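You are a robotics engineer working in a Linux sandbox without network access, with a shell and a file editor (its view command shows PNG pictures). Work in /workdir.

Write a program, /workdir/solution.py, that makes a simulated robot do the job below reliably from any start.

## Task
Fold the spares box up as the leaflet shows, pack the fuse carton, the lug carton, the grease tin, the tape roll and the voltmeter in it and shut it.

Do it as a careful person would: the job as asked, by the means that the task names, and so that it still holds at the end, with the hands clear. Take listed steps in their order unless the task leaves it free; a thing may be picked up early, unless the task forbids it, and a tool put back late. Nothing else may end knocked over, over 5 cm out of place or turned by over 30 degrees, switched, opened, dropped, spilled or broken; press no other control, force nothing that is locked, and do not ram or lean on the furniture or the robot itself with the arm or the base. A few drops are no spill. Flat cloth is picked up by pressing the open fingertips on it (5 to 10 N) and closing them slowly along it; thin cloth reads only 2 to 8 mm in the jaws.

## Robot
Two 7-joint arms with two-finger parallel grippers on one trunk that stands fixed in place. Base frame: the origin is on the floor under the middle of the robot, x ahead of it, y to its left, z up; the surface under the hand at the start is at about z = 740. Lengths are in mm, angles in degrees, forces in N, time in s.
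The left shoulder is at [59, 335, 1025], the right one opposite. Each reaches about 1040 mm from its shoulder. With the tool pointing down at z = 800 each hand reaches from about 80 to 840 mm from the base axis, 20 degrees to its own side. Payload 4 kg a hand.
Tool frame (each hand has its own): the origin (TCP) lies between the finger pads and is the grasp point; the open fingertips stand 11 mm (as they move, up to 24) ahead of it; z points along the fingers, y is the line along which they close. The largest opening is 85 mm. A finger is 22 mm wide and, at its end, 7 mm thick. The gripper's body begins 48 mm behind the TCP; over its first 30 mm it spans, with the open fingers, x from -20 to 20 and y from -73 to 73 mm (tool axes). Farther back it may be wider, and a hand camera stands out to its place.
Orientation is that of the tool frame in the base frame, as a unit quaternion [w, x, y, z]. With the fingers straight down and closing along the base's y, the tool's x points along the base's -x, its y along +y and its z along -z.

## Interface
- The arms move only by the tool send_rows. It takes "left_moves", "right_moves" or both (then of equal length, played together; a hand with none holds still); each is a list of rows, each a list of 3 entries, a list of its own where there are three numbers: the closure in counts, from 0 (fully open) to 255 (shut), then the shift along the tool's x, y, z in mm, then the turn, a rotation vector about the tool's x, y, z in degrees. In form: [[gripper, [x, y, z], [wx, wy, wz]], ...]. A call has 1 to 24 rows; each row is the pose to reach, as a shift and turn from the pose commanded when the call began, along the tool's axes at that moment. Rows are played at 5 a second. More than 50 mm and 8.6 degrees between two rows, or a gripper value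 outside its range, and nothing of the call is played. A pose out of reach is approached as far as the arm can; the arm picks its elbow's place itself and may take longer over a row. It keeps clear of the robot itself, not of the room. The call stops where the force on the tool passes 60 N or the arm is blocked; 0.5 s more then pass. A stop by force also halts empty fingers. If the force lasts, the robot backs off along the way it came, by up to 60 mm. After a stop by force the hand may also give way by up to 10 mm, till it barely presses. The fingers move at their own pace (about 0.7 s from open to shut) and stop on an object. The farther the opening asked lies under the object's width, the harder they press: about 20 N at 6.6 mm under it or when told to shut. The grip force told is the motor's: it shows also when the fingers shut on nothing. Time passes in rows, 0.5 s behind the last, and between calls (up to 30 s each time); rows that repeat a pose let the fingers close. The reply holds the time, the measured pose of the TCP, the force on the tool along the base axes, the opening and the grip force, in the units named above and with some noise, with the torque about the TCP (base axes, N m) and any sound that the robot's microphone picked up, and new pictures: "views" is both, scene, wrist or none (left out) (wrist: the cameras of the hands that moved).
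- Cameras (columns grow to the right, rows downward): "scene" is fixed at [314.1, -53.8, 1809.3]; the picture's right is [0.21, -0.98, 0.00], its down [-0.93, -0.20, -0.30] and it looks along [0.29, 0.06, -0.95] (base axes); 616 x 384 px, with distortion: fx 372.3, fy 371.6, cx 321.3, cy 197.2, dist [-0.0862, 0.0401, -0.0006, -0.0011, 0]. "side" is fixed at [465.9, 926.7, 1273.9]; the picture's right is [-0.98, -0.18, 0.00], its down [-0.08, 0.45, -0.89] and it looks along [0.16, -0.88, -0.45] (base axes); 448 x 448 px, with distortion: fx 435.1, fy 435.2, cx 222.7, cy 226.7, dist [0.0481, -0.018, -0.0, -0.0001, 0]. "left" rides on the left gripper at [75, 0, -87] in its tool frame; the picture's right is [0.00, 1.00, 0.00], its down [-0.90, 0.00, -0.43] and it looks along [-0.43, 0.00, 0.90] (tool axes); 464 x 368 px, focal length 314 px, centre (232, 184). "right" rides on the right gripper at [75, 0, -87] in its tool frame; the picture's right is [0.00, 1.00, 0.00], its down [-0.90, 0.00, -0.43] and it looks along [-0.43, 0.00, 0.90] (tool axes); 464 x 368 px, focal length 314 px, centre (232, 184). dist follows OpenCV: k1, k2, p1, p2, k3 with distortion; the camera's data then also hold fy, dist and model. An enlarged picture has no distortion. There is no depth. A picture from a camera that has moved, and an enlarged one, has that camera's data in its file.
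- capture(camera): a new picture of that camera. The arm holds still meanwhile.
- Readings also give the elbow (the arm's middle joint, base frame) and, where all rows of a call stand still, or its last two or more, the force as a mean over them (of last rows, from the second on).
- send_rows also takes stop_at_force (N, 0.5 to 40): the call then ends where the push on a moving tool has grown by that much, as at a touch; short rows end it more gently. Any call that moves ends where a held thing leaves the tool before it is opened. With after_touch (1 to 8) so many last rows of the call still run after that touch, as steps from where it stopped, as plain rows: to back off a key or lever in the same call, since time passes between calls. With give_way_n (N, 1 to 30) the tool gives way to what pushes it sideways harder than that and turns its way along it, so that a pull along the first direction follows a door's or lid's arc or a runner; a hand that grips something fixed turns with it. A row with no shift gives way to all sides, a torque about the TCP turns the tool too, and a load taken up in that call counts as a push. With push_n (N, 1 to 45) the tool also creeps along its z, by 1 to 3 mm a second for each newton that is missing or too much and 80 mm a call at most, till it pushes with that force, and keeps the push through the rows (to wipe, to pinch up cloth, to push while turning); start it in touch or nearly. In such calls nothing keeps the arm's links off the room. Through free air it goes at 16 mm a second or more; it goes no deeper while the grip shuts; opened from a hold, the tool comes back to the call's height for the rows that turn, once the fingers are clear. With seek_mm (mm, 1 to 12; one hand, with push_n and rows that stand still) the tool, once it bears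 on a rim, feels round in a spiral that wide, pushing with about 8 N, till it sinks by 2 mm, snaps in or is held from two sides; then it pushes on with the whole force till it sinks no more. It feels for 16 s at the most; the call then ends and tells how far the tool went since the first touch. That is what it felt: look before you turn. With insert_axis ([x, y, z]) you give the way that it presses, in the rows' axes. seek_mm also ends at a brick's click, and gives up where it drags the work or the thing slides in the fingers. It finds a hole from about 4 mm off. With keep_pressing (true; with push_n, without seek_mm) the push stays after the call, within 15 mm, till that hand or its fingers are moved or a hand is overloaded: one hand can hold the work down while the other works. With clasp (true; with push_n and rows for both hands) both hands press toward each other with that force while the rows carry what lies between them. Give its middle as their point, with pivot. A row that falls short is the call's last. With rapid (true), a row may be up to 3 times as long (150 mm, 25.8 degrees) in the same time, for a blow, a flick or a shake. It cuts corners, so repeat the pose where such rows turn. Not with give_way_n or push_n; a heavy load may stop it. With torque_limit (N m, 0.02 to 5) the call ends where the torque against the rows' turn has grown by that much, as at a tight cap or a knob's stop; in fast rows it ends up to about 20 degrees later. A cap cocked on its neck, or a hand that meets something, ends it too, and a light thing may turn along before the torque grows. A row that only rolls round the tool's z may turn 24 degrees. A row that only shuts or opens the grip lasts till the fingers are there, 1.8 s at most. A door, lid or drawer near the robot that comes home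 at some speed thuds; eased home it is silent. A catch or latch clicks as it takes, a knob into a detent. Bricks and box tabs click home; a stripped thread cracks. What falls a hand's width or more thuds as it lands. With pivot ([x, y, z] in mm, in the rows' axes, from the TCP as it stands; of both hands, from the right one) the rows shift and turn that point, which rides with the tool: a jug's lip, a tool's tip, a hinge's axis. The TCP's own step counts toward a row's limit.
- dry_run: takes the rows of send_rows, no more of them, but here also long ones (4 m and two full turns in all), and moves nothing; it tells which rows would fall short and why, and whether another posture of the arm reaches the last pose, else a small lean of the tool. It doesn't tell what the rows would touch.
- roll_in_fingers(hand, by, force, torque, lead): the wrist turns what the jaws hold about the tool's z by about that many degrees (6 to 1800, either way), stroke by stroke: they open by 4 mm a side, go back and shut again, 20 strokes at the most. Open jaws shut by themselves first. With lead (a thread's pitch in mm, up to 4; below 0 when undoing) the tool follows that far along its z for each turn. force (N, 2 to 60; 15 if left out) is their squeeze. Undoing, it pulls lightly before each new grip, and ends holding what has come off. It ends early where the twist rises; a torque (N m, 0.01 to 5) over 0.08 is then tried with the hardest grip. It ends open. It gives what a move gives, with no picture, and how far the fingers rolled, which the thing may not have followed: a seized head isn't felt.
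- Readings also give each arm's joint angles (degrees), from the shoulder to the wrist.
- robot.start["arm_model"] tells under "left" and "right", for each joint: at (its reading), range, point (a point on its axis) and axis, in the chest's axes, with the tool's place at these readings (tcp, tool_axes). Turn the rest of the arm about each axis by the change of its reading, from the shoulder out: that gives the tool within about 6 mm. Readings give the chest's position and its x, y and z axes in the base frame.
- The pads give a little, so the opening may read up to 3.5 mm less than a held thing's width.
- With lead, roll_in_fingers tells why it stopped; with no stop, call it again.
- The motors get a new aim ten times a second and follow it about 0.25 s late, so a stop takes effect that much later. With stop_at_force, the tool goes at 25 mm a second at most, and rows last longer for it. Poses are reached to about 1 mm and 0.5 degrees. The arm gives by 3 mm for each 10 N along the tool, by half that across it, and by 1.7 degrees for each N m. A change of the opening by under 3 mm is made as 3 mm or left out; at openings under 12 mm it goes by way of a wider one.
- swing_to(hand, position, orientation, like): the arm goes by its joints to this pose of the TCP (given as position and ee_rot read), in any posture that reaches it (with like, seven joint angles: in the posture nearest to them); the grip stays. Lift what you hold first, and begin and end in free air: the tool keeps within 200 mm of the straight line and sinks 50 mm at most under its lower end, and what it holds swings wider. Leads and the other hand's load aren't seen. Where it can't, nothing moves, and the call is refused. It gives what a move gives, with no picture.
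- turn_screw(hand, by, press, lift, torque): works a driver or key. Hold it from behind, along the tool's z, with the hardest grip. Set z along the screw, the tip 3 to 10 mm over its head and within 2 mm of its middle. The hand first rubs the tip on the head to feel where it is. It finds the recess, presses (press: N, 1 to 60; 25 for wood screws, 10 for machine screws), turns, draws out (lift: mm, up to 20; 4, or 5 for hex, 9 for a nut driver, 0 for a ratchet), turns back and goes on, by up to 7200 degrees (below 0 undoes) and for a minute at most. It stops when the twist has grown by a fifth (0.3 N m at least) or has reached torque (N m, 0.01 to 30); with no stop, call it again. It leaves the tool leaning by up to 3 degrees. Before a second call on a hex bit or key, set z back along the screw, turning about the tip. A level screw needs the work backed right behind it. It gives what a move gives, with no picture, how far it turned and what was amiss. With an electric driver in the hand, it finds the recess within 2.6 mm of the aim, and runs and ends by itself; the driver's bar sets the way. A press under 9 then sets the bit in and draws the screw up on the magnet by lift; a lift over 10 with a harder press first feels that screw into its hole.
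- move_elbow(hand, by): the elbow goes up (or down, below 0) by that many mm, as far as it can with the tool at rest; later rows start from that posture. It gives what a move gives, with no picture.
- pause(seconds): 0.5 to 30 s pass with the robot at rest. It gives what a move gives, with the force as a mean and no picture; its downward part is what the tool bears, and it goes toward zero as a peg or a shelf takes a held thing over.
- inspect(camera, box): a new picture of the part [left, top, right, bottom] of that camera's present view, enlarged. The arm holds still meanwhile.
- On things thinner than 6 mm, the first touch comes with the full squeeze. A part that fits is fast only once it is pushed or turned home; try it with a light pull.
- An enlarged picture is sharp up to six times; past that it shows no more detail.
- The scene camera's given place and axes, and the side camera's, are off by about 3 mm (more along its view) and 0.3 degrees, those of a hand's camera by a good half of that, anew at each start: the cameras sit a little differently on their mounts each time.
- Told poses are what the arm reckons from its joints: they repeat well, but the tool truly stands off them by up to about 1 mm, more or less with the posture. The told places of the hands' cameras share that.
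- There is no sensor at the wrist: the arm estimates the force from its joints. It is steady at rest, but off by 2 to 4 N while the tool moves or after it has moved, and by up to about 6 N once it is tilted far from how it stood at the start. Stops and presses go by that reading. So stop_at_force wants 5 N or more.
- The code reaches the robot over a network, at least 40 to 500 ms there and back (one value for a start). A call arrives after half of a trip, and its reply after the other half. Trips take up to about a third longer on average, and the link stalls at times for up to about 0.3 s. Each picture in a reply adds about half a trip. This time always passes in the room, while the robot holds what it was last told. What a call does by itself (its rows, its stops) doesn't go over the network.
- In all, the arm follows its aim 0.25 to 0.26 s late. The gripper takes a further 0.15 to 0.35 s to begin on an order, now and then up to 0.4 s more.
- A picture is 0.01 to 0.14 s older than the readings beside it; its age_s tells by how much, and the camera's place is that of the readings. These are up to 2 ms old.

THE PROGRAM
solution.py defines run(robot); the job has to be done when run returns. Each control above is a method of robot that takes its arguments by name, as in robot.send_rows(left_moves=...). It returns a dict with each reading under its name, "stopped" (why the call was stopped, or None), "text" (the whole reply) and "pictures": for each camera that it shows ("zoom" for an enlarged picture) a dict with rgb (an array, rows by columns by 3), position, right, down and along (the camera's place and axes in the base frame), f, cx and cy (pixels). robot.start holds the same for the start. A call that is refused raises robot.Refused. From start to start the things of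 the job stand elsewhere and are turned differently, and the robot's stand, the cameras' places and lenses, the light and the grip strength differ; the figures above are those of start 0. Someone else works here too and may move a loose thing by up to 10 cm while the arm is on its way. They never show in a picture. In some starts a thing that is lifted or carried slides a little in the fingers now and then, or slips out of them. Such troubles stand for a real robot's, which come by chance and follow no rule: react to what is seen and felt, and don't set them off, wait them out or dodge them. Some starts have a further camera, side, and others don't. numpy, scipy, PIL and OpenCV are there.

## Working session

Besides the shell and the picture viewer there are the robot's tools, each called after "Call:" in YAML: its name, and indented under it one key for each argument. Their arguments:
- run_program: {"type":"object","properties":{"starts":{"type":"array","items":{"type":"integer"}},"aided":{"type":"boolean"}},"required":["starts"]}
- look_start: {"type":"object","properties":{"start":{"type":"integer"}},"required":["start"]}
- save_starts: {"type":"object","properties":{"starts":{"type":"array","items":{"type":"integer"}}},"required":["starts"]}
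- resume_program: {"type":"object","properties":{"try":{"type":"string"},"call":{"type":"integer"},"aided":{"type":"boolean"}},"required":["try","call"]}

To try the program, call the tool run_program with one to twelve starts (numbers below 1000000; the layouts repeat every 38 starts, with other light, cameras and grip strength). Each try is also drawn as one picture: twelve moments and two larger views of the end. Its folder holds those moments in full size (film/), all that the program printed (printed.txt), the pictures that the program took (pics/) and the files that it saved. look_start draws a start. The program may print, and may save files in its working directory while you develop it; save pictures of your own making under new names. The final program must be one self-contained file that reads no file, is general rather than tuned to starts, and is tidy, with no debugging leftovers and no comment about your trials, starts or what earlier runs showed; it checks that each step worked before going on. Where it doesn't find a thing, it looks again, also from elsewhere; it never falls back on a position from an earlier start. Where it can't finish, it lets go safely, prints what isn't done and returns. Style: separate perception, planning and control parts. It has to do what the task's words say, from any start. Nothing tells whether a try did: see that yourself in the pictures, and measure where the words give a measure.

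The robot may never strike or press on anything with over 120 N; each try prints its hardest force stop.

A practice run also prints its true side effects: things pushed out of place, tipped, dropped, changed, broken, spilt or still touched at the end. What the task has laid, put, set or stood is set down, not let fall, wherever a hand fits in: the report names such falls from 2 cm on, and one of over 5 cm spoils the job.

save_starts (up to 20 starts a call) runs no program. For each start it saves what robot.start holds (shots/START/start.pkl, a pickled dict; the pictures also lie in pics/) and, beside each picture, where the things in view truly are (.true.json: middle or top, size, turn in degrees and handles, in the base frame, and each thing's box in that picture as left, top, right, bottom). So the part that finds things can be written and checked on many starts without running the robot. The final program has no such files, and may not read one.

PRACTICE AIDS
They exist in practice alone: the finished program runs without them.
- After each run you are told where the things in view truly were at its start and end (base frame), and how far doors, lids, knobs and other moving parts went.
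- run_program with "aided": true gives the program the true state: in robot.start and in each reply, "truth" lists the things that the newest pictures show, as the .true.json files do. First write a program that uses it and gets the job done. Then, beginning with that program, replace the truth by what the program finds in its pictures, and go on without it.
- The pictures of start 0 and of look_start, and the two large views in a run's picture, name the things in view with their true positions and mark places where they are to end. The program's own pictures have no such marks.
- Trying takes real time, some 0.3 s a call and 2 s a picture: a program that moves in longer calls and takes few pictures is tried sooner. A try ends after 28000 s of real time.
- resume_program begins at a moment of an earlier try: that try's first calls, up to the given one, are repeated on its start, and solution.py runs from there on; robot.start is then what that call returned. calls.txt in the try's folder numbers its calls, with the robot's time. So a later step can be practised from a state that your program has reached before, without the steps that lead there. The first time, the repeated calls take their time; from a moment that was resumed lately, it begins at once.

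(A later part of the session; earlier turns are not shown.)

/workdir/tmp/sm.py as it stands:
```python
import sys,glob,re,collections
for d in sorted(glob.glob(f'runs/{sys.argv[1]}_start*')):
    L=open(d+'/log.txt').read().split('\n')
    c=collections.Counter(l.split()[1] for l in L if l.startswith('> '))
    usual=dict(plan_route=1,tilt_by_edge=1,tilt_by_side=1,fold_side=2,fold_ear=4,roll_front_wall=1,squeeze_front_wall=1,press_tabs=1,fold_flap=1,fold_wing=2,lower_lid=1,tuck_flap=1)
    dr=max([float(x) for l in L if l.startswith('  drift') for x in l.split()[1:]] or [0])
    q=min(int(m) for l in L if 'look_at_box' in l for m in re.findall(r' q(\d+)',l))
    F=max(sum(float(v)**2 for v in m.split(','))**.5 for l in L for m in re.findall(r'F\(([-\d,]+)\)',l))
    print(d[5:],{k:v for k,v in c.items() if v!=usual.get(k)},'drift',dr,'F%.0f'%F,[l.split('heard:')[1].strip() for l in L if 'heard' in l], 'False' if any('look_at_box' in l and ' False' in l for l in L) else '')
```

Call:
run_program:
  starts: [76,77,78,79,81,83,84,85]
  aided: true

```text
start 76: the program ran to its end; ended at 456 s after 230 calls; force stops 0; side effects: none; picture: runs/054_start76/film.png
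truly, at the start (base frame, mm): spares box middle [515.0, -73.0, 741.0], turned -80.0 degrees; fuse carton middle [511.0, 184.0, 749.0], turned 29.0 degrees; spares box inside top [517.0, -72.0, 743.0], turned -80.0 degrees; lug carton middle [663.0, 295.0, 750.0], turned 3.0 degrees; grease tin middle [597.0, 187.0, 749.0], turned 16.0 degrees; tape roll middle [417.0, -280.0, 749.0], turned 30.0 degrees; voltmeter middle [690.0, -243.0, 750.0], turned 143.0 degrees; spares box right front ear middle [438.0, -212.0, 741.0], turned to -0.0 degrees (shut 90.0, open 0.0); spares box right side middle [536.0, -195.0, 741.0], turned to 0.0 degrees (shut 90.0, open 0.0); spares box right back ear middle [631.0, -178.0, 741.0], turned to 0.0 degrees (shut 90.0, open 0.0); spares box front wall middle [420.0, -89.0, 741.0], turned to -0.0 degrees (shut 90.0, open 0.0); spares box left side middle [494.0, 50.0, 741.0], turned to 0.0 degrees (shut 90.0, open 0.0); spares box wall top middle [394.0, -93.0, 741.0], turned to -0.0 degrees (shut 90.0, open 0.0); spares box left front ear middle [396.0, 33.0, 741.0], turned to -0.0 degrees (shut 90.0, open 0.0); spares box inner wall middle [369.0, -98.0, 741.0], turned to -0.0 degrees (shut 90.0, open 0.0); spares box left back ear middle [589.0, 66.0, 741.0], turned to 0.0 degrees (shut 90.0, open 0.0)
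truly, at the end (base frame, mm): spares box middle [492.0, -82.0, 741.0], turned -89.0 degrees; fuse carton middle [459.0, -127.0, 752.0], turned 91.0 degrees; spares box inside top [494.0, -82.0, 743.0], turned -89.0 degrees; lug carton middle [457.0, -39.0, 753.0], turned 91.0 degrees; grease tin middle [519.0, -21.0, 752.0], turned 52.0 degrees; tape roll middle [522.0, -77.0, 752.0], turned 77.0 degrees; voltmeter middle [522.0, -140.0, 753.0], turned -180.0 degrees; spares box left back ear middle [561.0, -5.0, 764.0], turned to 89.5 degrees (shut 90.0, open 0.0); spares box right back ear middle [564.0, -157.0, 764.0], turned to 89.5 degrees (shut 90.0, open 0.0); spares box left lid wing middle [494.0, 14.0, 767.0], turned to 93.0 degrees (shut 90.0, open 0.0); spares box right lid wing middle [497.0, -180.0, 767.0], turned to 87.6 degrees (shut 90.0, open 0.0); spares box left side middle [490.0, 19.0, 764.0], turned to 89.6 degrees (shut 90.0, open 0.0); spares box right side middle [493.0, -184.0, 764.0], turned to 89.4 degrees (shut 90.0, open 0.0); spares box lid middle [497.0, -82.0, 784.0], turned to 93.0 degrees (shut 90.0, open 0.0); spares box back wall middle [566.0, -81.0, 764.0], turned to 89.2 degrees (shut 90.0, open 0.0); spares box left front ear middle [420.0, -10.0, 764.0], turned to 89.6 degrees (shut 90.0, open 0.0)
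truly, parts that move: spares box right front ear turns from 90 (shut) to 0 (open) degrees: -0 at the start, -35.1 to 150.7 on the way, 89.6 at the end; spares box right side turns from 90 (shut) to 0 (open) degrees: 0 at the start, -0.1 to 148.5 on the way, 89.4 at the end; spares box right back ear turns from 90 (shut) to 0 (open) degrees: 0 at the start, -35 to 151.1 on the way, 89.5 at the end; spares box front wall turns from 90 (shut) to 0 (open) degrees: -0 at the start, -0 to 90.8 on the way, 89.4 at the end; spares box left side turns from 90 (shut) to 0 (open) degrees: 0 at the start, -0.1 to 147.3 on the way, 89.6 at the end; spares box wall top turns from 90 (shut) to 0 (open) degrees: -0 at the start, -0 to 87.9 on the way, 84.1 at the end; spares box left front ear turns from 90 (shut) to 0 (open) degrees: -0 at the start, -30.2 to 152.9 on the way, 89.6 at the end; spares box inner wall turns from 90 (shut) to 0 (open) degrees: -0 at the start, -0 to 109.3 on the way, 95 at the end
The box is folded, packed and shut.

start 77: the program ran to its end; ended at 421 s after 219 calls; force stops 0; side effects: none; picture: runs/054_start77/film.png
truly, at the start (base frame, mm): spares box middle [597.0, -42.0, 741.0], turned -76.0 degrees; fuse carton middle [528.0, 201.0, 749.0], turned -132.0 degrees; spares box inside top [598.0, -41.0, 743.0], turned -76.0 degrees; lug carton middle [637.0, 292.0, 750.0], turned 78.0 degrees; grease tin middle [713.0, 220.0, 749.0], turned 22.0 degrees; tape roll middle [482.0, -308.0, 749.0], turned -82.0 degrees; voltmeter middle [756.0, -270.0, 750.0], turned -36.0 degrees; spares box right front ear middle [531.0, -186.0, 741.0], turned to -0.0 degrees (shut 90.0, open 0.0); spares box wall top middle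 [478.0, -72.0, 741.0], turned to -0.0 degrees (shut 90.0, open 0.0); spares box front wall middle [503.0, -65.0, 741.0], turned to -0.0 degrees (shut 90.0, open 0.0); spares box right side middle [627.0, -162.0, 741.0], turned to 0.0 degrees (shut 90.0, open 0.0); spares box inner wall middle [453.0, -78.0, 741.0], turned to 0.0 degrees (shut 90.0, open 0.0); spares box right back ear middle [720.0, -138.0, 741.0], turned to 0.0 degrees (shut 90.0, open 0.0); spares box left side middle [566.0, 79.0, 741.0], turned to 0.0 degrees (shut 90.0, open 0.0); spares box left front ear middle [470.0, 54.0, 741.0], turned to -0.0 degrees (shut 90.0, open 0.0); spares box back wall middle [691.0, -18.0, 741.0], turned to -0.0 degrees (shut 90.0, open 0.0)
truly, at the end (base frame, mm): spares box middle [491.0, -64.0, 741.0], turned -89.0 degrees; fuse carton middle [460.0, -110.0, 752.0], turned -90.0 degrees; spares box inside top [493.0, -64.0, 743.0], turned -89.0 degrees; lug carton middle [461.0, -22.0, 753.0], turned 91.0 degrees; grease tin middle [520.0, -3.0, 752.0], turned -19.0 degrees; tape roll middle [523.0, -59.0, 752.0], turned -51.0 degrees; voltmeter middle [518.0, -123.0, 753.0], turned 1.0 degrees; spares box right back ear middle [563.0, -139.0, 764.0], turned to 89.4 degrees (shut 90.0, open 0.0); spares box left back ear middle [561.0, 14.0, 764.0], turned to 89.4 degrees (shut 90.0, open 0.0); spares box right lid wing middle [497.0, -161.0, 767.0], turned to 87.6 degrees (shut 90.0, open 0.0); spares box left lid wing middle [494.0, 34.0, 767.0], turned to 88.3 degrees (shut 90.0, open 0.0); spares box right side middle [493.0, -165.0, 764.0], turned to 89.5 degrees (shut 90.0, open 0.0); spares box left side middle [489.0, 38.0, 764.0], turned to 89.9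 degrees (shut 90.0, open 0.0); spares box lid middle [497.0, -64.0, 784.0], turned to 94.2 degrees (shut 90.0, open 0.0); spares box back wall middle [566.0, -62.0, 764.0], turned to 88.2 degrees (shut 90.0, open 0.0); spares box right front ear middle [421.0, -138.0, 764.0], turned to 89.6 degrees (shut 90.0, open 0.0)
truly, parts that move: spares box right front ear turns from 90 (shut) to 0 (open) degrees: -0 at the start, -32.3 to 151.6 on the way, 89.6 at the end; spares box wall top turns from 90 (shut) to 0 (open) degrees: -0 at the start, -0 to 91.7 on the way, 86.8 at the end; spares box front wall turns from 90 (shut) to 0 (open) degrees: -0 at the start, -0 to 90.8 on the way, 89.4 at the end; spares box right side turns from 90 (shut) to 0 (open) degrees: 0 at the start, -0.1 to 147.8 on the way, 89.5 at the end; spares box inner wall turns from 90 (shut) to 0 (open) degrees: 0 at the start, 0 to 109.3 on the way, 92.3 at the end; spares box right back ear turns from 90 (shut) to 0 (open) degrees: 0 at the start, -32.3 to 150.8 on the way, 89.4 at the end; spares box left side turns from 90 (shut) to 0 (open) degrees: 0 at the start, -0.1 to 147 on the way, 89.9 at the end; spares box left front ear turns from 90 (shut) to 0 (open) degrees: -0 at the start, -28.9 to 153.1 on the way, 89.6 at the end
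The box is folded, packed and shut.

start 78: the program ran to its end; ended at 406 s after 233 calls; force stops 0; side effects: none; picture: runs/054_start78/film.png
truly, at the start (base frame, mm): spares box middle [576.0, 68.0, 741.0], turned -100.0 degrees; fuse carton middle [434.0, 378.0, 749.0], turned -105.0 degrees; spares box inside top [577.0, 68.0, 743.0], turned -100.0 degrees; lug carton middle [519.0, 273.0, 750.0], turned 79.0 degrees; grease tin middle [725.0, 290.0, 749.0], turned 102.0 degrees; tape roll middle [517.0, -214.0, 749.0], turned -138.0 degrees; voltmeter middle [616.0, -195.0, 750.0], turned 3.0 degrees; spares box right front ear middle [457.0, -37.0, 741.0], turned to -0.0 degrees (shut 90.0, open 0.0); spares box left front ear middle [498.0, 207.0, 741.0], turned to -0.0 degrees (shut 90.0, open 0.0); spares box right side middle [555.0, -54.0, 741.0], turned to 0.0 degrees (shut 90.0, open 0.0); spares box left side middle [596.0, 191.0, 741.0], turned to 0.0 degrees (shut 90.0, open 0.0); spares box front wall middle [480.0, 85.0, 741.0], turned to -0.0 degrees (shut 90.0, open 0.0); spares box wall top middle [455.0, 89.0, 741.0], turned to -0.0 degrees (shut 90.0, open 0.0); spares box inner wall middle [430.0, 93.0, 741.0], turned to 0.0 degrees (shut 90.0, open 0.0); spares box right back ear middle [650.0, -70.0, 741.0], turned to 0.0 degrees (shut 90.0, open 0.0); spares box left back ear middle [691.0, 175.0, 741.0], turned to 0.0 degrees (shut 90.0, open 0.0)
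truly, at the end (base frame, mm): spares box middle [498.0, -56.0, 741.0], turned -88.0 degrees; fuse carton middle [468.0, -102.0, 752.0], turned -88.0 degrees; spares box inside top [499.0, -56.0, 743.0], turned -88.0 degrees; lug carton middle [463.0, -14.0, 753.0], turned 92.0 degrees; grease tin middle [598.0, 106.0, 749.0], turned -155.0 degrees; tape roll middle [563.0, -303.0, 749.0], turned -107.0 degrees; voltmeter middle [672.0, -290.0, 750.0], turned 3.0 degrees; spares box right side middle [500.0, -157.0, 764.0], turned to 89.2 degrees (shut 90.0, open 0.0); spares box right back ear middle [572.0, -130.0, 764.0], turned to 86.2 degrees (shut 90.0, open 0.0); spares box right lid wing middle [682.0, -147.0, 790.0], turned to 91.4 degrees (shut 90.0, open 0.0); spares box right front ear middle [429.0, -131.0, 764.0], turned to 89.6 degrees (shut 90.0, open 0.0); spares box wall top middle [427.0, -58.0, 787.0], turned to 88.4 degrees (shut 90.0, open 0.0); spares box left side middle [495.0, 46.0, 764.0], turned to 89.7 degrees (shut 90.0, open 0.0); spares box inner wall middle [430.0, -57.0, 765.0], turned to 90.7 degrees (shut 90.0, open 0.0); spares box front wall middle [423.0, -58.0, 764.0], turned to 89.3 degrees (shut 90.0, open 0.0); spares box left lid wing middle [677.0, 47.0, 790.0], turned to 88.7 degrees (shut 90.0, open 0.0)
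truly, parts that move: spares box right front ear turns from 90 (shut) to 0 (open) degrees: -0 at the start, -40.8 to 151.6 on the way, 89.6 at the end; spares box left front ear turns from 90 (shut) to 0 (open) degrees: -0 at the start, -27.9 to 153.2 on the way, 89.6 at the end; spares box right side turns from 90 (shut) to 0 (open) degrees: 0 at the start, -0.1 to 149.9 on the way, 89.2 at the end; spares box left side turns from 90 (shut) to 0 (open) degrees: 0 at the start, -0.1 to 146.7 on the way, 89.7 at the end; spares box front wall turns from 90 (shut) to 0 (open) degrees: -0 at the start, -0 to 90.8 on the way, 89.3 at the end; spares box wall top turns from 90 (shut) to 0 (open) degrees: -0 at the start, -0 to 96.7 on the way, 88.4 at the end; spares box inner wall turns from 90 (shut) to 0 (open) degrees: 0 at the start, 0 to 109.5 on the way, 90.7 at the end; spares box right back ear turns from 90 (shut) to 0 (open) degrees: 0 at the start, -40.8 to 151.7 on the way, 86.2 at the end
#125 240s send_ L(-102,32,10) F(-1,-2,2) op3 j-13,3,75,-29 R(-63,-62,8) F(-3,2,3) op28 j-34,27,23,34 lfe=90 ls=90 lbe=87 iw=59 fw=89 wt=97 rfe=90 B497,-51,742/-90/0 stopped in row 6 (right hand): the held thing left the tool; the commanded pose is now the measured one
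#203 377s send_ L(-129,81,88) F(-1,0,1) op39 j33,-27,63,-58 R(245,14,239) F(-4,0,1) j-78,24,74,68 lbe=87 ls=90 llw=89 bw=16 lfe=90 wt=88 iw=91 fw=89 B498,-56,741/-88/0 stopped in row 8 (left hand): the held thing left the tool; the commanded pose is now the measured one
Stopped: the grease tin is not found. Not done: pack the spares, shut the lid

start 79: the program ran to its end; ended at 528 s after 257 calls; force stops 0; side effects: none; picture: runs/054_start79/film.png
truly, at the start (base frame, mm): spares box middle [580.0, -12.0, 741.0], turned -140.0 degrees; fuse carton middle [349.0, 94.0, 749.0], turned 119.0 degrees; spares box inside top [581.0, -13.0, 743.0], turned -140.0 degrees; lug carton middle [385.0, 292.0, 750.0], turned -141.0 degrees; grease tin middle [289.0, 214.0, 749.0], turned 130.0 degrees; tape roll middle [378.0, -140.0, 749.0], turned 146.0 degrees; voltmeter middle [535.0, -296.0, 750.0], turned -69.0 degrees; spares box right back ear middle [547.0, -165.0, 741.0], turned to 0.0 degrees (shut 90.0, open 0.0); spares box right side middle [485.0, -92.0, 741.0], turned to 0.0 degrees (shut 90.0, open 0.0); spares box right lid wing middle [616.0, -232.0, 741.0], turned to 0.0 degrees (shut 90.0, open 0.0); spares box back wall middle [643.0, -86.0, 741.0], turned to -0.0 degrees (shut 90.0, open 0.0); spares box right front ear middle [422.0, -16.0, 741.0], turned to -0.0 degrees (shut 90.0, open 0.0); spares box lid middle [701.0, -156.0, 741.0], turned to 0.0 degrees (shut 90.0, open 0.0); spares box front wall middle [518.0, 62.0, 741.0], turned to -0.0 degrees (shut 90.0, open 0.0); spares box inner wall middle [485.0, 101.0, 741.0], turned to 0.0 degrees (shut 90.0, open 0.0); spares box lid flap middle [757.0, -223.0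, 741.0], turned to 0.0 degrees (shut 90.0, open 0.0)
truly, at the end (base frame, mm): spares box middle [487.0, -52.0, 741.0], turned -89.0 degrees; fuse carton middle [457.0, -96.0, 752.0], turned 91.0 degrees; spares box inside top [488.0, -52.0, 743.0], turned -89.0 degrees; lug carton middle [456.0, -9.0, 753.0], turned -89.0 degrees; grease tin middle [515.0, 9.0, 752.0], turned 167.0 degrees; tape roll middle [518.0, -47.0, 752.0], turned -179.0 degrees; voltmeter middle [513.0, -111.0, 753.0], turned -179.0 degrees; spares box right back ear middle [559.0, -127.0, 764.0], turned to 89.5 degrees (shut 90.0, open 0.0); spares box left back ear middle [557.0, 26.0, 764.0], turned to 89.5 degrees (shut 90.0, open 0.0); spares box right lid wing middle [492.0, -149.0, 767.0], turned to 87.6 degrees (shut 90.0, open 0.0); spares box left lid wing middle [489.0, 45.0, 767.0], turned to 91.0 degrees (shut 90.0, open 0.0); spares box right side middle [488.0, -153.0, 764.0], turned to 89.4 degrees (shut 90.0, open 0.0); spares box left side middle [485.0, 50.0, 764.0], turned to 89.7 degrees (shut 90.0, open 0.0); spares box lid middle [493.0, -51.0, 784.0], turned to 93.5 degrees (shut 90.0, open 0.0); spares box back wall middle [561.0, -50.0, 764.0], turned to 88.6 degrees (shut 90.0, open 0.0); spares box right front ear middle [417.0, -126.0, 764.0], turned to 89.6 degrees (shut 90.0, open 0.0)
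truly, parts that move: spares box right back ear turns from 90 (shut) to 0 (open) degrees: 0 at the start, -32.2 to 150.4 on the way, 89.5 at the end; spares box right side turns from 90 (shut) to 0 (open) degrees: 0 at the start, -0.2 to 147.8 on the way, 89.4 at the end; spares box right lid wing turns from 90 (shut) to 0 (open) degrees: 0 at the start, 0 to 147.9 on the way, 87.6 at the end; spares box back wall turns from 90 (shut) to 0 (open) degrees: -0 at the start, -0.3 to 90.5 on the way, 88.6 at the end; spares box right front ear turns from 90 (shut) to 0 (open) degrees: -0 at the start, -32.3 to 152 on the way, 89.6 at the end; spares box lid turns from 90 (shut) to 0 (open) degrees: 0 at the start, -0.5 to 93.5 on the way, 93.5 at the end; spares box front wall turns from 90 (shut) to 0 (open) degrees: -0 at the start, -0 to 90.8 on the way, 89.4 at the end; spares box inner wall turns from 90 (shut) to 0 (open) degrees: 0 at the start, 0 to 108.7 on the way, 92.8 at the end
The box is folded, packed and shut.

start 81: the program ran to its end; ended at 463 s after 240 calls; force stops 0; side effects: none; picture: runs/054_start81/film.png
truly, at the start (base frame, mm): spares box middle [586.0, -1.0, 741.0], turned -116.0 degrees; fuse carton middle [407.0, 137.0, 749.0], turned -114.0 degrees; spares box inside top [587.0, -2.0, 743.0], turned -116.0 degrees; lug carton middle [476.0, 348.0, 750.0], turned 48.0 degrees; grease tin middle [608.0, 231.0, 749.0], turned 19.0 degrees; tape roll middle [422.0, -166.0, 749.0], turned 12.0 degrees; voltmeter middle [717.0, -307.0, 750.0], turned 142.0 degrees; spares box right side middle [532.0, -113.0, 741.0], turned to 0.0 degrees (shut 90.0, open 0.0); spares box right back ear middle [619.0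, -154.0, 741.0], turned to 0.0 degrees (shut 90.0, open 0.0); spares box right front ear middle [442.0, -70.0, 741.0], turned to -0.0 degrees (shut 90.0, open 0.0); spares box right lid wing middle [709.0, -187.0, 741.0], turned to 0.0 degrees (shut 90.0, open 0.0); spares box inner wall middle [452.0, 63.0, 741.0], turned to 0.0 degrees (shut 90.0, open 0.0); spares box back wall middle [673.0, -43.0, 741.0], turned to -0.0 degrees (shut 90.0, open 0.0); spares box left front ear middle [550.0, 154.0, 741.0], turned to -0.0 degrees (shut 90.0, open 0.0); spares box wall top middle [475.0, 52.0, 741.0], turned to -0.0 degrees (shut 90.0, open 0.0); spares box front wall middle [498.0, 41.0, 741.0], turned to -0.0 degrees (shut 90.0, open 0.0)
truly, at the end (base frame, mm): spares box middle [496.0, -55.0, 741.0], turned -90.0 degrees; fuse carton middle [461.0, -100.0, 752.0], turned -91.0 degrees; spares box inside top [497.0, -55.0, 743.0], turned -90.0 degrees; lug carton middle [464.0, -13.0, 753.0], turned 90.0 degrees; grease tin middle [523.0, 4.0, 752.0], turned 55.0 degrees; tape roll middle [524.0, -49.0, 752.0], turned 11.0 degrees; voltmeter middle [520.0, -115.0, 753.0], turned 179.0 degrees; spares box right back ear middle [566.0, -132.0, 764.0], turned to 89.6 degrees (shut 90.0, open 0.0); spares box left back ear middle [567.0, 21.0, 764.0], turned to 89.6 degrees (shut 90.0, open 0.0); spares box right lid wing middle [498.0, -153.0, 767.0], turned to 87.6 degrees (shut 90.0, open 0.0); spares box left lid wing middle [499.0, 43.0, 767.0], turned to 87.6 degrees (shut 90.0, open 0.0); spares box right side middle [495.0, -157.0, 764.0], turned to 89.3 degrees (shut 90.0, open 0.0); spares box left side middle [496.0, 47.0, 764.0], turned to 89.8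 degrees (shut 90.0, open 0.0); spares box lid middle [501.0, -55.0, 784.0], turned to 91.9 degrees (shut 90.0, open 0.0); spares box back wall middle [570.0, -55.0, 764.0], turned to 89.9 degrees (shut 90.0, open 0.0); spares box left front ear middle [425.0, 18.0, 764.0], turned to 89.6 degrees (shut 90.0, open 0.0)
truly, parts that move: spares box right side turns from 90 (shut) to 0 (open) degrees: 0 at the start, -0.1 to 146.8 on the way, 89.3 at the end; spares box right back ear turns from 90 (shut) to 0 (open) degrees: 0 at the start, -27.9 to 152.1 on the way, 89.6 at the end; spares box right front ear turns from 90 (shut) to 0 (open) degrees: -0 at the start, -27.9 to 151.1 on the way, 89.6 at the end; spares box right lid wing turns from 90 (shut) to 0 (open) degrees: 0 at the start, 0 to 147.7 on the way, 87.6 at the end; spares box inner wall turns from 90 (shut) to 0 (open) degrees: 0 at the start, 0 to 109.3 on the way, 93.8 at the end; spares box back wall turns from 90 (shut) to 0 (open) degrees: -0 at the start, -0.2 to 90.5 on the way, 89.9 at the end; spares box left front ear turns from 90 (shut) to 0 (open) degrees: -0 at the start, -27.9 to 151.6 on the way, 89.6 at the end; spares box wall top turns from 90 (shut) to 0 (open) degrees: -0 at the start, -0 to 93.2 on the way, 85.2 at the end
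The box is folded, packed and shut.

start 83: the program ran to its end; ended at 481 s after 231 calls; force stops 0; side effects: none; picture: runs/054_start83/film.png
truly, at the start (base frame, mm): spares box middle [524.0, -95.0, 741.0], turned -96.0 degrees; fuse carton middle [402.0, 148.0, 749.0], turned 51.0 degrees; spares box inside top [525.0, -95.0, 743.0], turned -96.0 degrees; lug carton middle [503.0, 160.0, 750.0], turned -3.0 degrees; grease tin middle [329.0, 48.0, 749.0], turned 172.0 degrees; tape roll middle [524.0, -355.0, 749.0], turned 11.0 degrees; voltmeter middle [368.0, -374.0, 750.0], turned 116.0 degrees; spares box right side middle [510.0, -219.0, 741.0], turned to 0.0 degrees (shut 90.0, open 0.0); spares box right back ear middle [606.0, -229.0, 741.0], turned to 0.0 degrees (shut 90.0, open 0.0); spares box right front ear middle [411.0, -208.0, 741.0], turned to -0.0 degrees (shut 90.0, open 0.0); spares box left front ear middle [439.0, 39.0, 741.0], turned to -0.0 degrees (shut 90.0, open 0.0); spares box right lid wing middle [701.0, -230.0, 741.0], turned to 0.0 degrees (shut 90.0, open 0.0); spares box left side middle [537.0, 28.0, 741.0], turned to 0.0 degrees (shut 90.0, open 0.0); spares box back wall middle [620.0, -106.0, 741.0], turned to -0.0 degrees (shut 90.0, open 0.0); spares box front wall middle [428.0, -85.0, 741.0], turned to -0.0 degrees (shut 90.0, open 0.0); spares box wall top middle [402.0, -82.0, 741.0], turned to -0.0 degrees (shut 90.0, open 0.0)
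truly, at the end (base frame, mm): spares box middle [486.0, -166.0, 741.0], turned -88.0 degrees; fuse carton middle [453.0, -213.0, 752.0], turned 92.0 degrees; spares box inside top [488.0, -166.0, 743.0], turned -88.0 degrees; lug carton middle [454.0, -125.0, 753.0], turned 91.0 degrees; grease tin middle [511.0, -105.0, 752.0], turned 165.0 degrees; tape roll middle [516.0, -161.0, 752.0], turned 92.0 degrees; voltmeter middle [511.0, -225.0, 753.0], turned 2.0 degrees; spares box left back ear middle [554.0, -88.0, 764.0], turned to 89.6 degrees (shut 90.0, open 0.0); spares box right back ear middle [559.0, -240.0, 764.0], turned to 89.5 degrees (shut 90.0, open 0.0); spares box left lid wing middle [485.0, -70.0, 767.0], turned to 91.5 degrees (shut 90.0, open 0.0); spares box right lid wing middle [492.0, -264.0, 767.0], turned to 87.6 degrees (shut 90.0, open 0.0); spares box left side middle [482.0, -65.0, 764.0], turned to 89.8 degrees (shut 90.0, open 0.0); spares box right side middle [489.0, -268.0, 764.0], turned to 89.4 degrees (shut 90.0, open 0.0); spares box lid middle [491.0, -166.0, 784.0], turned to 92.4 degrees (shut 90.0, open 0.0); spares box back wall middle [560.0, -164.0, 764.0], turned to 89.8 degrees (shut 90.0, open 0.0); spares box left front ear middle [412.0, -96.0, 764.0], turned to 89.6 degrees (shut 90.0, open 0.0)
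truly, parts that move: spares box right side turns from 90 (shut) to 0 (open) degrees: 0 at the start, -0.1 to 147.2 on the way, 89.4 at the end; spares box right back ear turns from 90 (shut) to 0 (open) degrees: 0 at the start, -29.6 to 149.9 on the way, 89.5 at the end; spares box right front ear turns from 90 (shut) to 0 (open) degrees: -0 at the start, -29.7 to 150.7 on the way, 89.6 at the end; spares box left front ear turns from 90 (shut) to 0 (open) degrees: -0 at the start, -27.9 to 151.8 on the way, 89.6 at the end; spares box right lid wing turns from 90 (shut) to 0 (open) degrees: 0 at the start, 0 to 148.2 on the way, 87.6 at the end; spares box left side turns from 90 (shut) to 0 (open) degrees: 0 at the start, -0.1 to 146.7 on the way, 89.8 at the end; spares box back wall turns from 90 (shut) to 0 (open) degrees: -0 at the start, -0.2 to 90.5 on the way, 89.8 at the end; spares box front wall turns from 90 (shut) to 0 (open) degrees: -0 at the start, -0 to 90.8 on the way, 89.4 at the end
The box is folded, packed and shut.

start 84: the program ran to its end; ended at 456 s after 209 calls; force stops 0; side effects: none; picture: runs/054_start84/film.png
truly, at the start (base frame, mm): spares box middle [485.0, -36.0, 741.0], turned -97.0 degrees; fuse carton middle [423.0, 181.0, 749.0], turned -36.0 degrees; spares box inside top [486.0, -36.0, 743.0], turned -97.0 degrees; lug carton middle [523.0, 302.0, 750.0], turned 167.0 degrees; grease tin middle [609.0, 181.0, 749.0], turned 155.0 degrees; tape roll middle [438.0, -242.0, 749.0], turned 56.0 degrees; voltmeter middle [539.0, -316.0, 750.0], turned -144.0 degrees; spares box right side middle [469.0, -159.0, 741.0], turned to 0.0 degrees (shut 90.0, open 0.0); spares box right back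 ear middle [565.0, -171.0, 741.0], turned to 0.0 degrees (shut 90.0, open 0.0); spares box right front ear middle [371.0, -147.0, 741.0], turned to -0.0 degrees (shut 90.0, open 0.0); spares box right lid wing middle [660.0, -172.0, 741.0], turned to 0.0 degrees (shut 90.0, open 0.0); spares box back wall middle [581.0, -48.0, 741.0], turned to -0.0 degrees (shut 90.0, open 0.0); spares box lid middle [671.0, -59.0, 741.0], turned to -0.0 degrees (shut 90.0, open 0.0); spares box front wall middle [388.0, -24.0, 741.0], turned to -0.0 degrees (shut 90.0, open 0.0); spares box left side middle [500.0, 87.0, 741.0], turned to 0.0 degrees (shut 90.0, open 0.0); spares box left front ear middle [401.0, 99.0, 741.0], turned to -0.0 degrees (shut 90.0, open 0.0)
truly, at the end (base frame, mm): spares box middle [487.0, -54.0, 741.0], turned -89.0 degrees; fuse carton middle [458.0, -100.0, 752.0], turned 90.0 degrees; spares box inside top [489.0, -54.0, 743.0], turned -89.0 degrees; lug carton middle [454.0, -12.0, 753.0], turned 91.0 degrees; grease tin middle [516.0, 5.0, 752.0], turned -169.0 degrees; tape roll middle [516.0, -49.0, 752.0], turned 102.0 degrees; voltmeter middle [513.0, -114.0, 753.0], turned -180.0 degrees; spares box right back ear middle [559.0, -129.0, 764.0], turned to 89.5 degrees (shut 90.0, open 0.0); spares box left back ear middle [557.0, 23.0, 764.0], turned to 89.5 degrees (shut 90.0, open 0.0); spares box right lid wing middle [492.0, -151.0, 766.0], turned to 89.8 degrees (shut 90.0, open 0.0); spares box left lid wing middle [490.0, 43.0, 766.0], turned to 91.6 degrees (shut 90.0, open 0.0); spares box right side middle [488.0, -155.0, 764.0], turned to 89.5 degrees (shut 90.0, open 0.0); spares box left side middle [486.0, 48.0, 764.0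], turned to 89.7 degrees (shut 90.0, open 0.0); spares box lid middle [493.0, -54.0, 783.0], turned to 93.7 degrees (shut 90.0, open 0.0); spares box back wall middle [561.0, -53.0, 764.0], turned to 89.0 degrees (shut 90.0, open 0.0); spares box right front ear middle [417.0, -127.0, 764.0], turned to 89.6 degrees (shut 90.0, open 0.0)
truly, parts that move: spares box right side turns from 90 (shut) to 0 (open) degrees: 0 at the start, 0 to 146.6 on the way, 89.5 at the end; spares box right back ear turns from 90 (shut) to 0 (open) degrees: 0 at the start, -27.9 to 152.2 on the way, 89.5 at the end; spares box right front ear turns from 90 (shut) to 0 (open) degrees: -0 at the start, -27.9 to 153.1 on the way, 89.6 at the end; spares box right lid wing turns from 90 (shut) to 0 (open) degrees: 0 at the start, 0 to 156 on the way, 89.8 at the end; spares box back wall turns from 90 (shut) to 0 (open) degrees: -0 at the start, -0.1 to 90.5 on the way, 89 at the end; spares box lid turns from 90 (shut) to 0 (open) degrees: -0 at the start, -0.5 to 93.7 on the way, 93.7 at the end; spares box front wall turns from 90 (shut) to 0 (open) degrees: -0 at the start, -0 to 90.8 on the way, 89.4 at the end; spares box left side turns from 90 (shut) to 0 (open) degrees: 0 at the start, 0 to 148.6 on the way, 89.7 at the end
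#72 192s send_ L(-101,31,9) F(3,-2,1) op3 j-12,2,75,-29 R(-63,-60,8) F(-0,-1,-1) op32 j-38,34,25,27 lfe=90 ls=90 lbe=88 iw=60 fw=88 wt=92 rfe=90 B498,-52,742/-90/0 stopped in row 7 (right hand): the held thing left the tool; the commanded pose is now the measured one
The box is folded, packed and shut.

start 85: the program ran to its end; ended at 499 s after 261 calls; force stops 0; side effects: none; picture: runs/054_start85/film.png
truly, at the start (base frame, mm): spares box middle [587.0, 19.0, 741.0], turned -140.0 degrees; fuse carton middle [644.0, 354.0, 749.0], turned 46.0 degrees; spares box inside top [588.0, 18.0, 743.0], turned -140.0 degrees; lug carton middle [360.0, 63.0, 750.0], turned -134.0 degrees; grease tin middle [431.0, 270.0, 749.0], turned -172.0 degrees; tape roll middle [395.0, -108.0, 749.0], turned 116.0 degrees; voltmeter middle [393.0, -248.0, 750.0], turned 92.0 degrees; spares box right back ear middle [554.0, -134.0, 741.0], turned to 0.0 degrees (shut 90.0, open 0.0); spares box right side middle [492.0, -61.0, 741.0], turned to 0.0 degrees (shut 90.0, open 0.0); spares box right lid wing middle [623.0, -201.0, 741.0], turned to 0.0 degrees (shut 90.0, open 0.0); spares box back wall middle [649.0, -55.0, 741.0], turned to -0.0 degrees (shut 90.0, open 0.0); spares box lid middle [708.0, -125.0, 741.0], turned to 0.0 degrees (shut 90.0, open 0.0); spares box right front ear middle [428.0, 15.0, 741.0], turned to -0.0 degrees (shut 90.0, open 0.0); spares box inner wall middle [492.0, 132.0, 741.0], turned to 0.0 degrees (shut 90.0, open 0.0); spares box front wall middle [525.0, 93.0, 741.0], turned to -0.0 degrees (shut 90.0, open 0.0); spares box wall top middle [508.0, 113.0, 741.0], turned to -0.0 degrees (shut 90.0, open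 0.0)
truly, at the end (base frame, mm): spares box middle [497.0, -51.0, 741.0], turned -89.0 degrees; fuse carton middle [465.0, -96.0, 752.0], turned 91.0 degrees; spares box inside top [498.0, -51.0, 743.0], turned -89.0 degrees; lug carton middle [463.0, -8.0, 753.0], turned -89.0 degrees; grease tin middle [524.0, 10.0, 752.0], turned 163.0 degrees; tape roll middle [527.0, -44.0, 752.0], turned 152.0 degrees; voltmeter middle [522.0, -110.0, 753.0], turned 1.0 degrees; spares box right back ear middle [569.0, -126.0, 764.0], turned to 89.5 degrees (shut 90.0, open 0.0); spares box left back ear middle [566.0, 27.0, 764.0], turned to 89.6 degrees (shut 90.0, open 0.0); spares box left lid wing middle [497.0, 47.0, 767.0], turned to 87.7 degrees (shut 90.0, open 0.0); spares box right lid wing middle [501.0, -148.0, 767.0], turned to 87.6 degrees (shut 90.0, open 0.0); spares box right side middle [499.0, -153.0, 764.0], turned to 89.3 degrees (shut 90.0, open 0.0); spares box left side middle [495.0, 51.0, 764.0], turned to 89.9 degrees (shut 90.0, open 0.0); spares box lid middle [502.0, -51.0, 784.0], turned to 91.9 degrees (shut 90.0, open 0.0); spares box back wall middle [571.0, -49.0, 764.0], turned to 89.8 degrees (shut 90.0, open 0.0); spares box right front ear middle [427.0, -125.0, 764.0], turned to 89.6 degrees (shut 90.0, open 0.0)
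truly, parts that move: spares box right back ear turns from 90 (shut) to 0 (open) degrees: 0 at the start, -30.3 to 149.9 on the way, 89.5 at the end; spares box right side turns from 90 (shut) to 0 (open) degrees: 0 at the start, -0.2 to 147.3 on the way, 89.3 at the end; spares box right lid wing turns from 90 (shut) to 0 (open) degrees: 0 at the start, 0 to 147.3 on the way, 87.6 at the end; spares box back wall turns from 90 (shut) to 0 (open) degrees: -0 at the start, -0.3 to 90.5 on the way, 89.8 at the end; spares box lid turns from 90 (shut) to 0 (open) degrees: 0 at the start, -0.5 to 91.9 on the way, 91.9 at the end; spares box right front ear turns from 90 (shut) to 0 (open) degrees: -0 at the start, -30.3 to 151.6 on the way, 89.6 at the end; spares box inner wall turns from 90 (shut) to 0 (open) degrees: 0 at the start, 0 to 109.3 on the way, 93.8 at the end; spares box front wall turns from 90 (shut) to 0 (open) degrees: -0 at the start, -0 to 90.8 on the way, 89.4 at the end
#16 25s send_ L(69,-269,68) F(0,1,2) op59 j19,-14,33,34 R(257,201,240) F(1,1,-0) j-0,-25,75,112  B587,19,741/-140/0 stopped in row 5 (left hand): the held thing left the tool; the commanded pose is now the measured one
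The box is folded, packed and shut.
```

```bash
cd /workdir; ls; ls runs | tail -20; ls runs/054_start78; python tmp/sm.py 054
```

```text
d2
d3
d3_before_tidy
dev
pics
runs
shots
solution.py
start0
tmp
052_start102
052_start42
052_start67
052_start68
052_start69
052_start70
052_start72
052_start73
052_start74
052_start75
052_start90
053_start70
054_start76
054_start77
054_start78
054_start79
054_start81
054_start83
054_start84
054_start85
calls.txt
film
film.png
log.txt
look01.pkl
look02.pkl
look03.pkl
look04.pkl
look05.pkl
look06.pkl
look07.pkl
look08.pkl
look09.pkl
look10.pkl
look11.pkl
look12.pkl
look13.pkl
look14.pkl
look15.pkl
look16.pkl
look17.pkl
look18.pkl
look19.pkl
look20.pkl
look21.pkl
look22.pkl
look23.pkl
look24.pkl
look25.pkl
look26.pkl
look27.pkl
look28.pkl
look29.pkl
look30.pkl
look31.pkl
look32.pkl
look33.pkl
look34.pkl
look35.pkl
look36.pkl
look37.pkl
look38.pkl
look39.pkl
look40.pkl
look41.pkl
look42.pkl
look43.pkl
look44.pkl
pics
printed.txt
solution.py
054_start76 {'parking': 1, 'plan_grasp': 6, 'slide_blank': 1} drift 1.5 F29 ['click, click'] 
054_start77 {'slide_blank': 1, 'plan_grasp': 6} drift 1.1 F32 ['click, click'] 
054_start78 {'parking': 3, 'plan_grasp': 6, 'slide_blank': 1, 'withdraw': 1} drift 1.4 F30 ['click, click'] 
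054_start79 {'parking': 2, 'plan_grasp': 7, 'slide_blank': 2} drift 1.3 F30 ['click, click'] 
054_start81 {'parking': 2, 'plan_grasp': 7, 'slide_blank': 1} drift 1.6 F29 ['click, click'] 
054_start83 {'parking': 1, 'plan_grasp': 6, 'slide_blank': 1} drift 1.2 F29 ['click, click'] 
054_start84 {'slide_blank': 1, 'plan_grasp': 5} drift 1.9 F32 ['click, click'] 
054_start85 {'parking': 2, 'plan_grasp': 8, 'slide_blank': 2} drift 1.1 F33 ['click, click'] 
```

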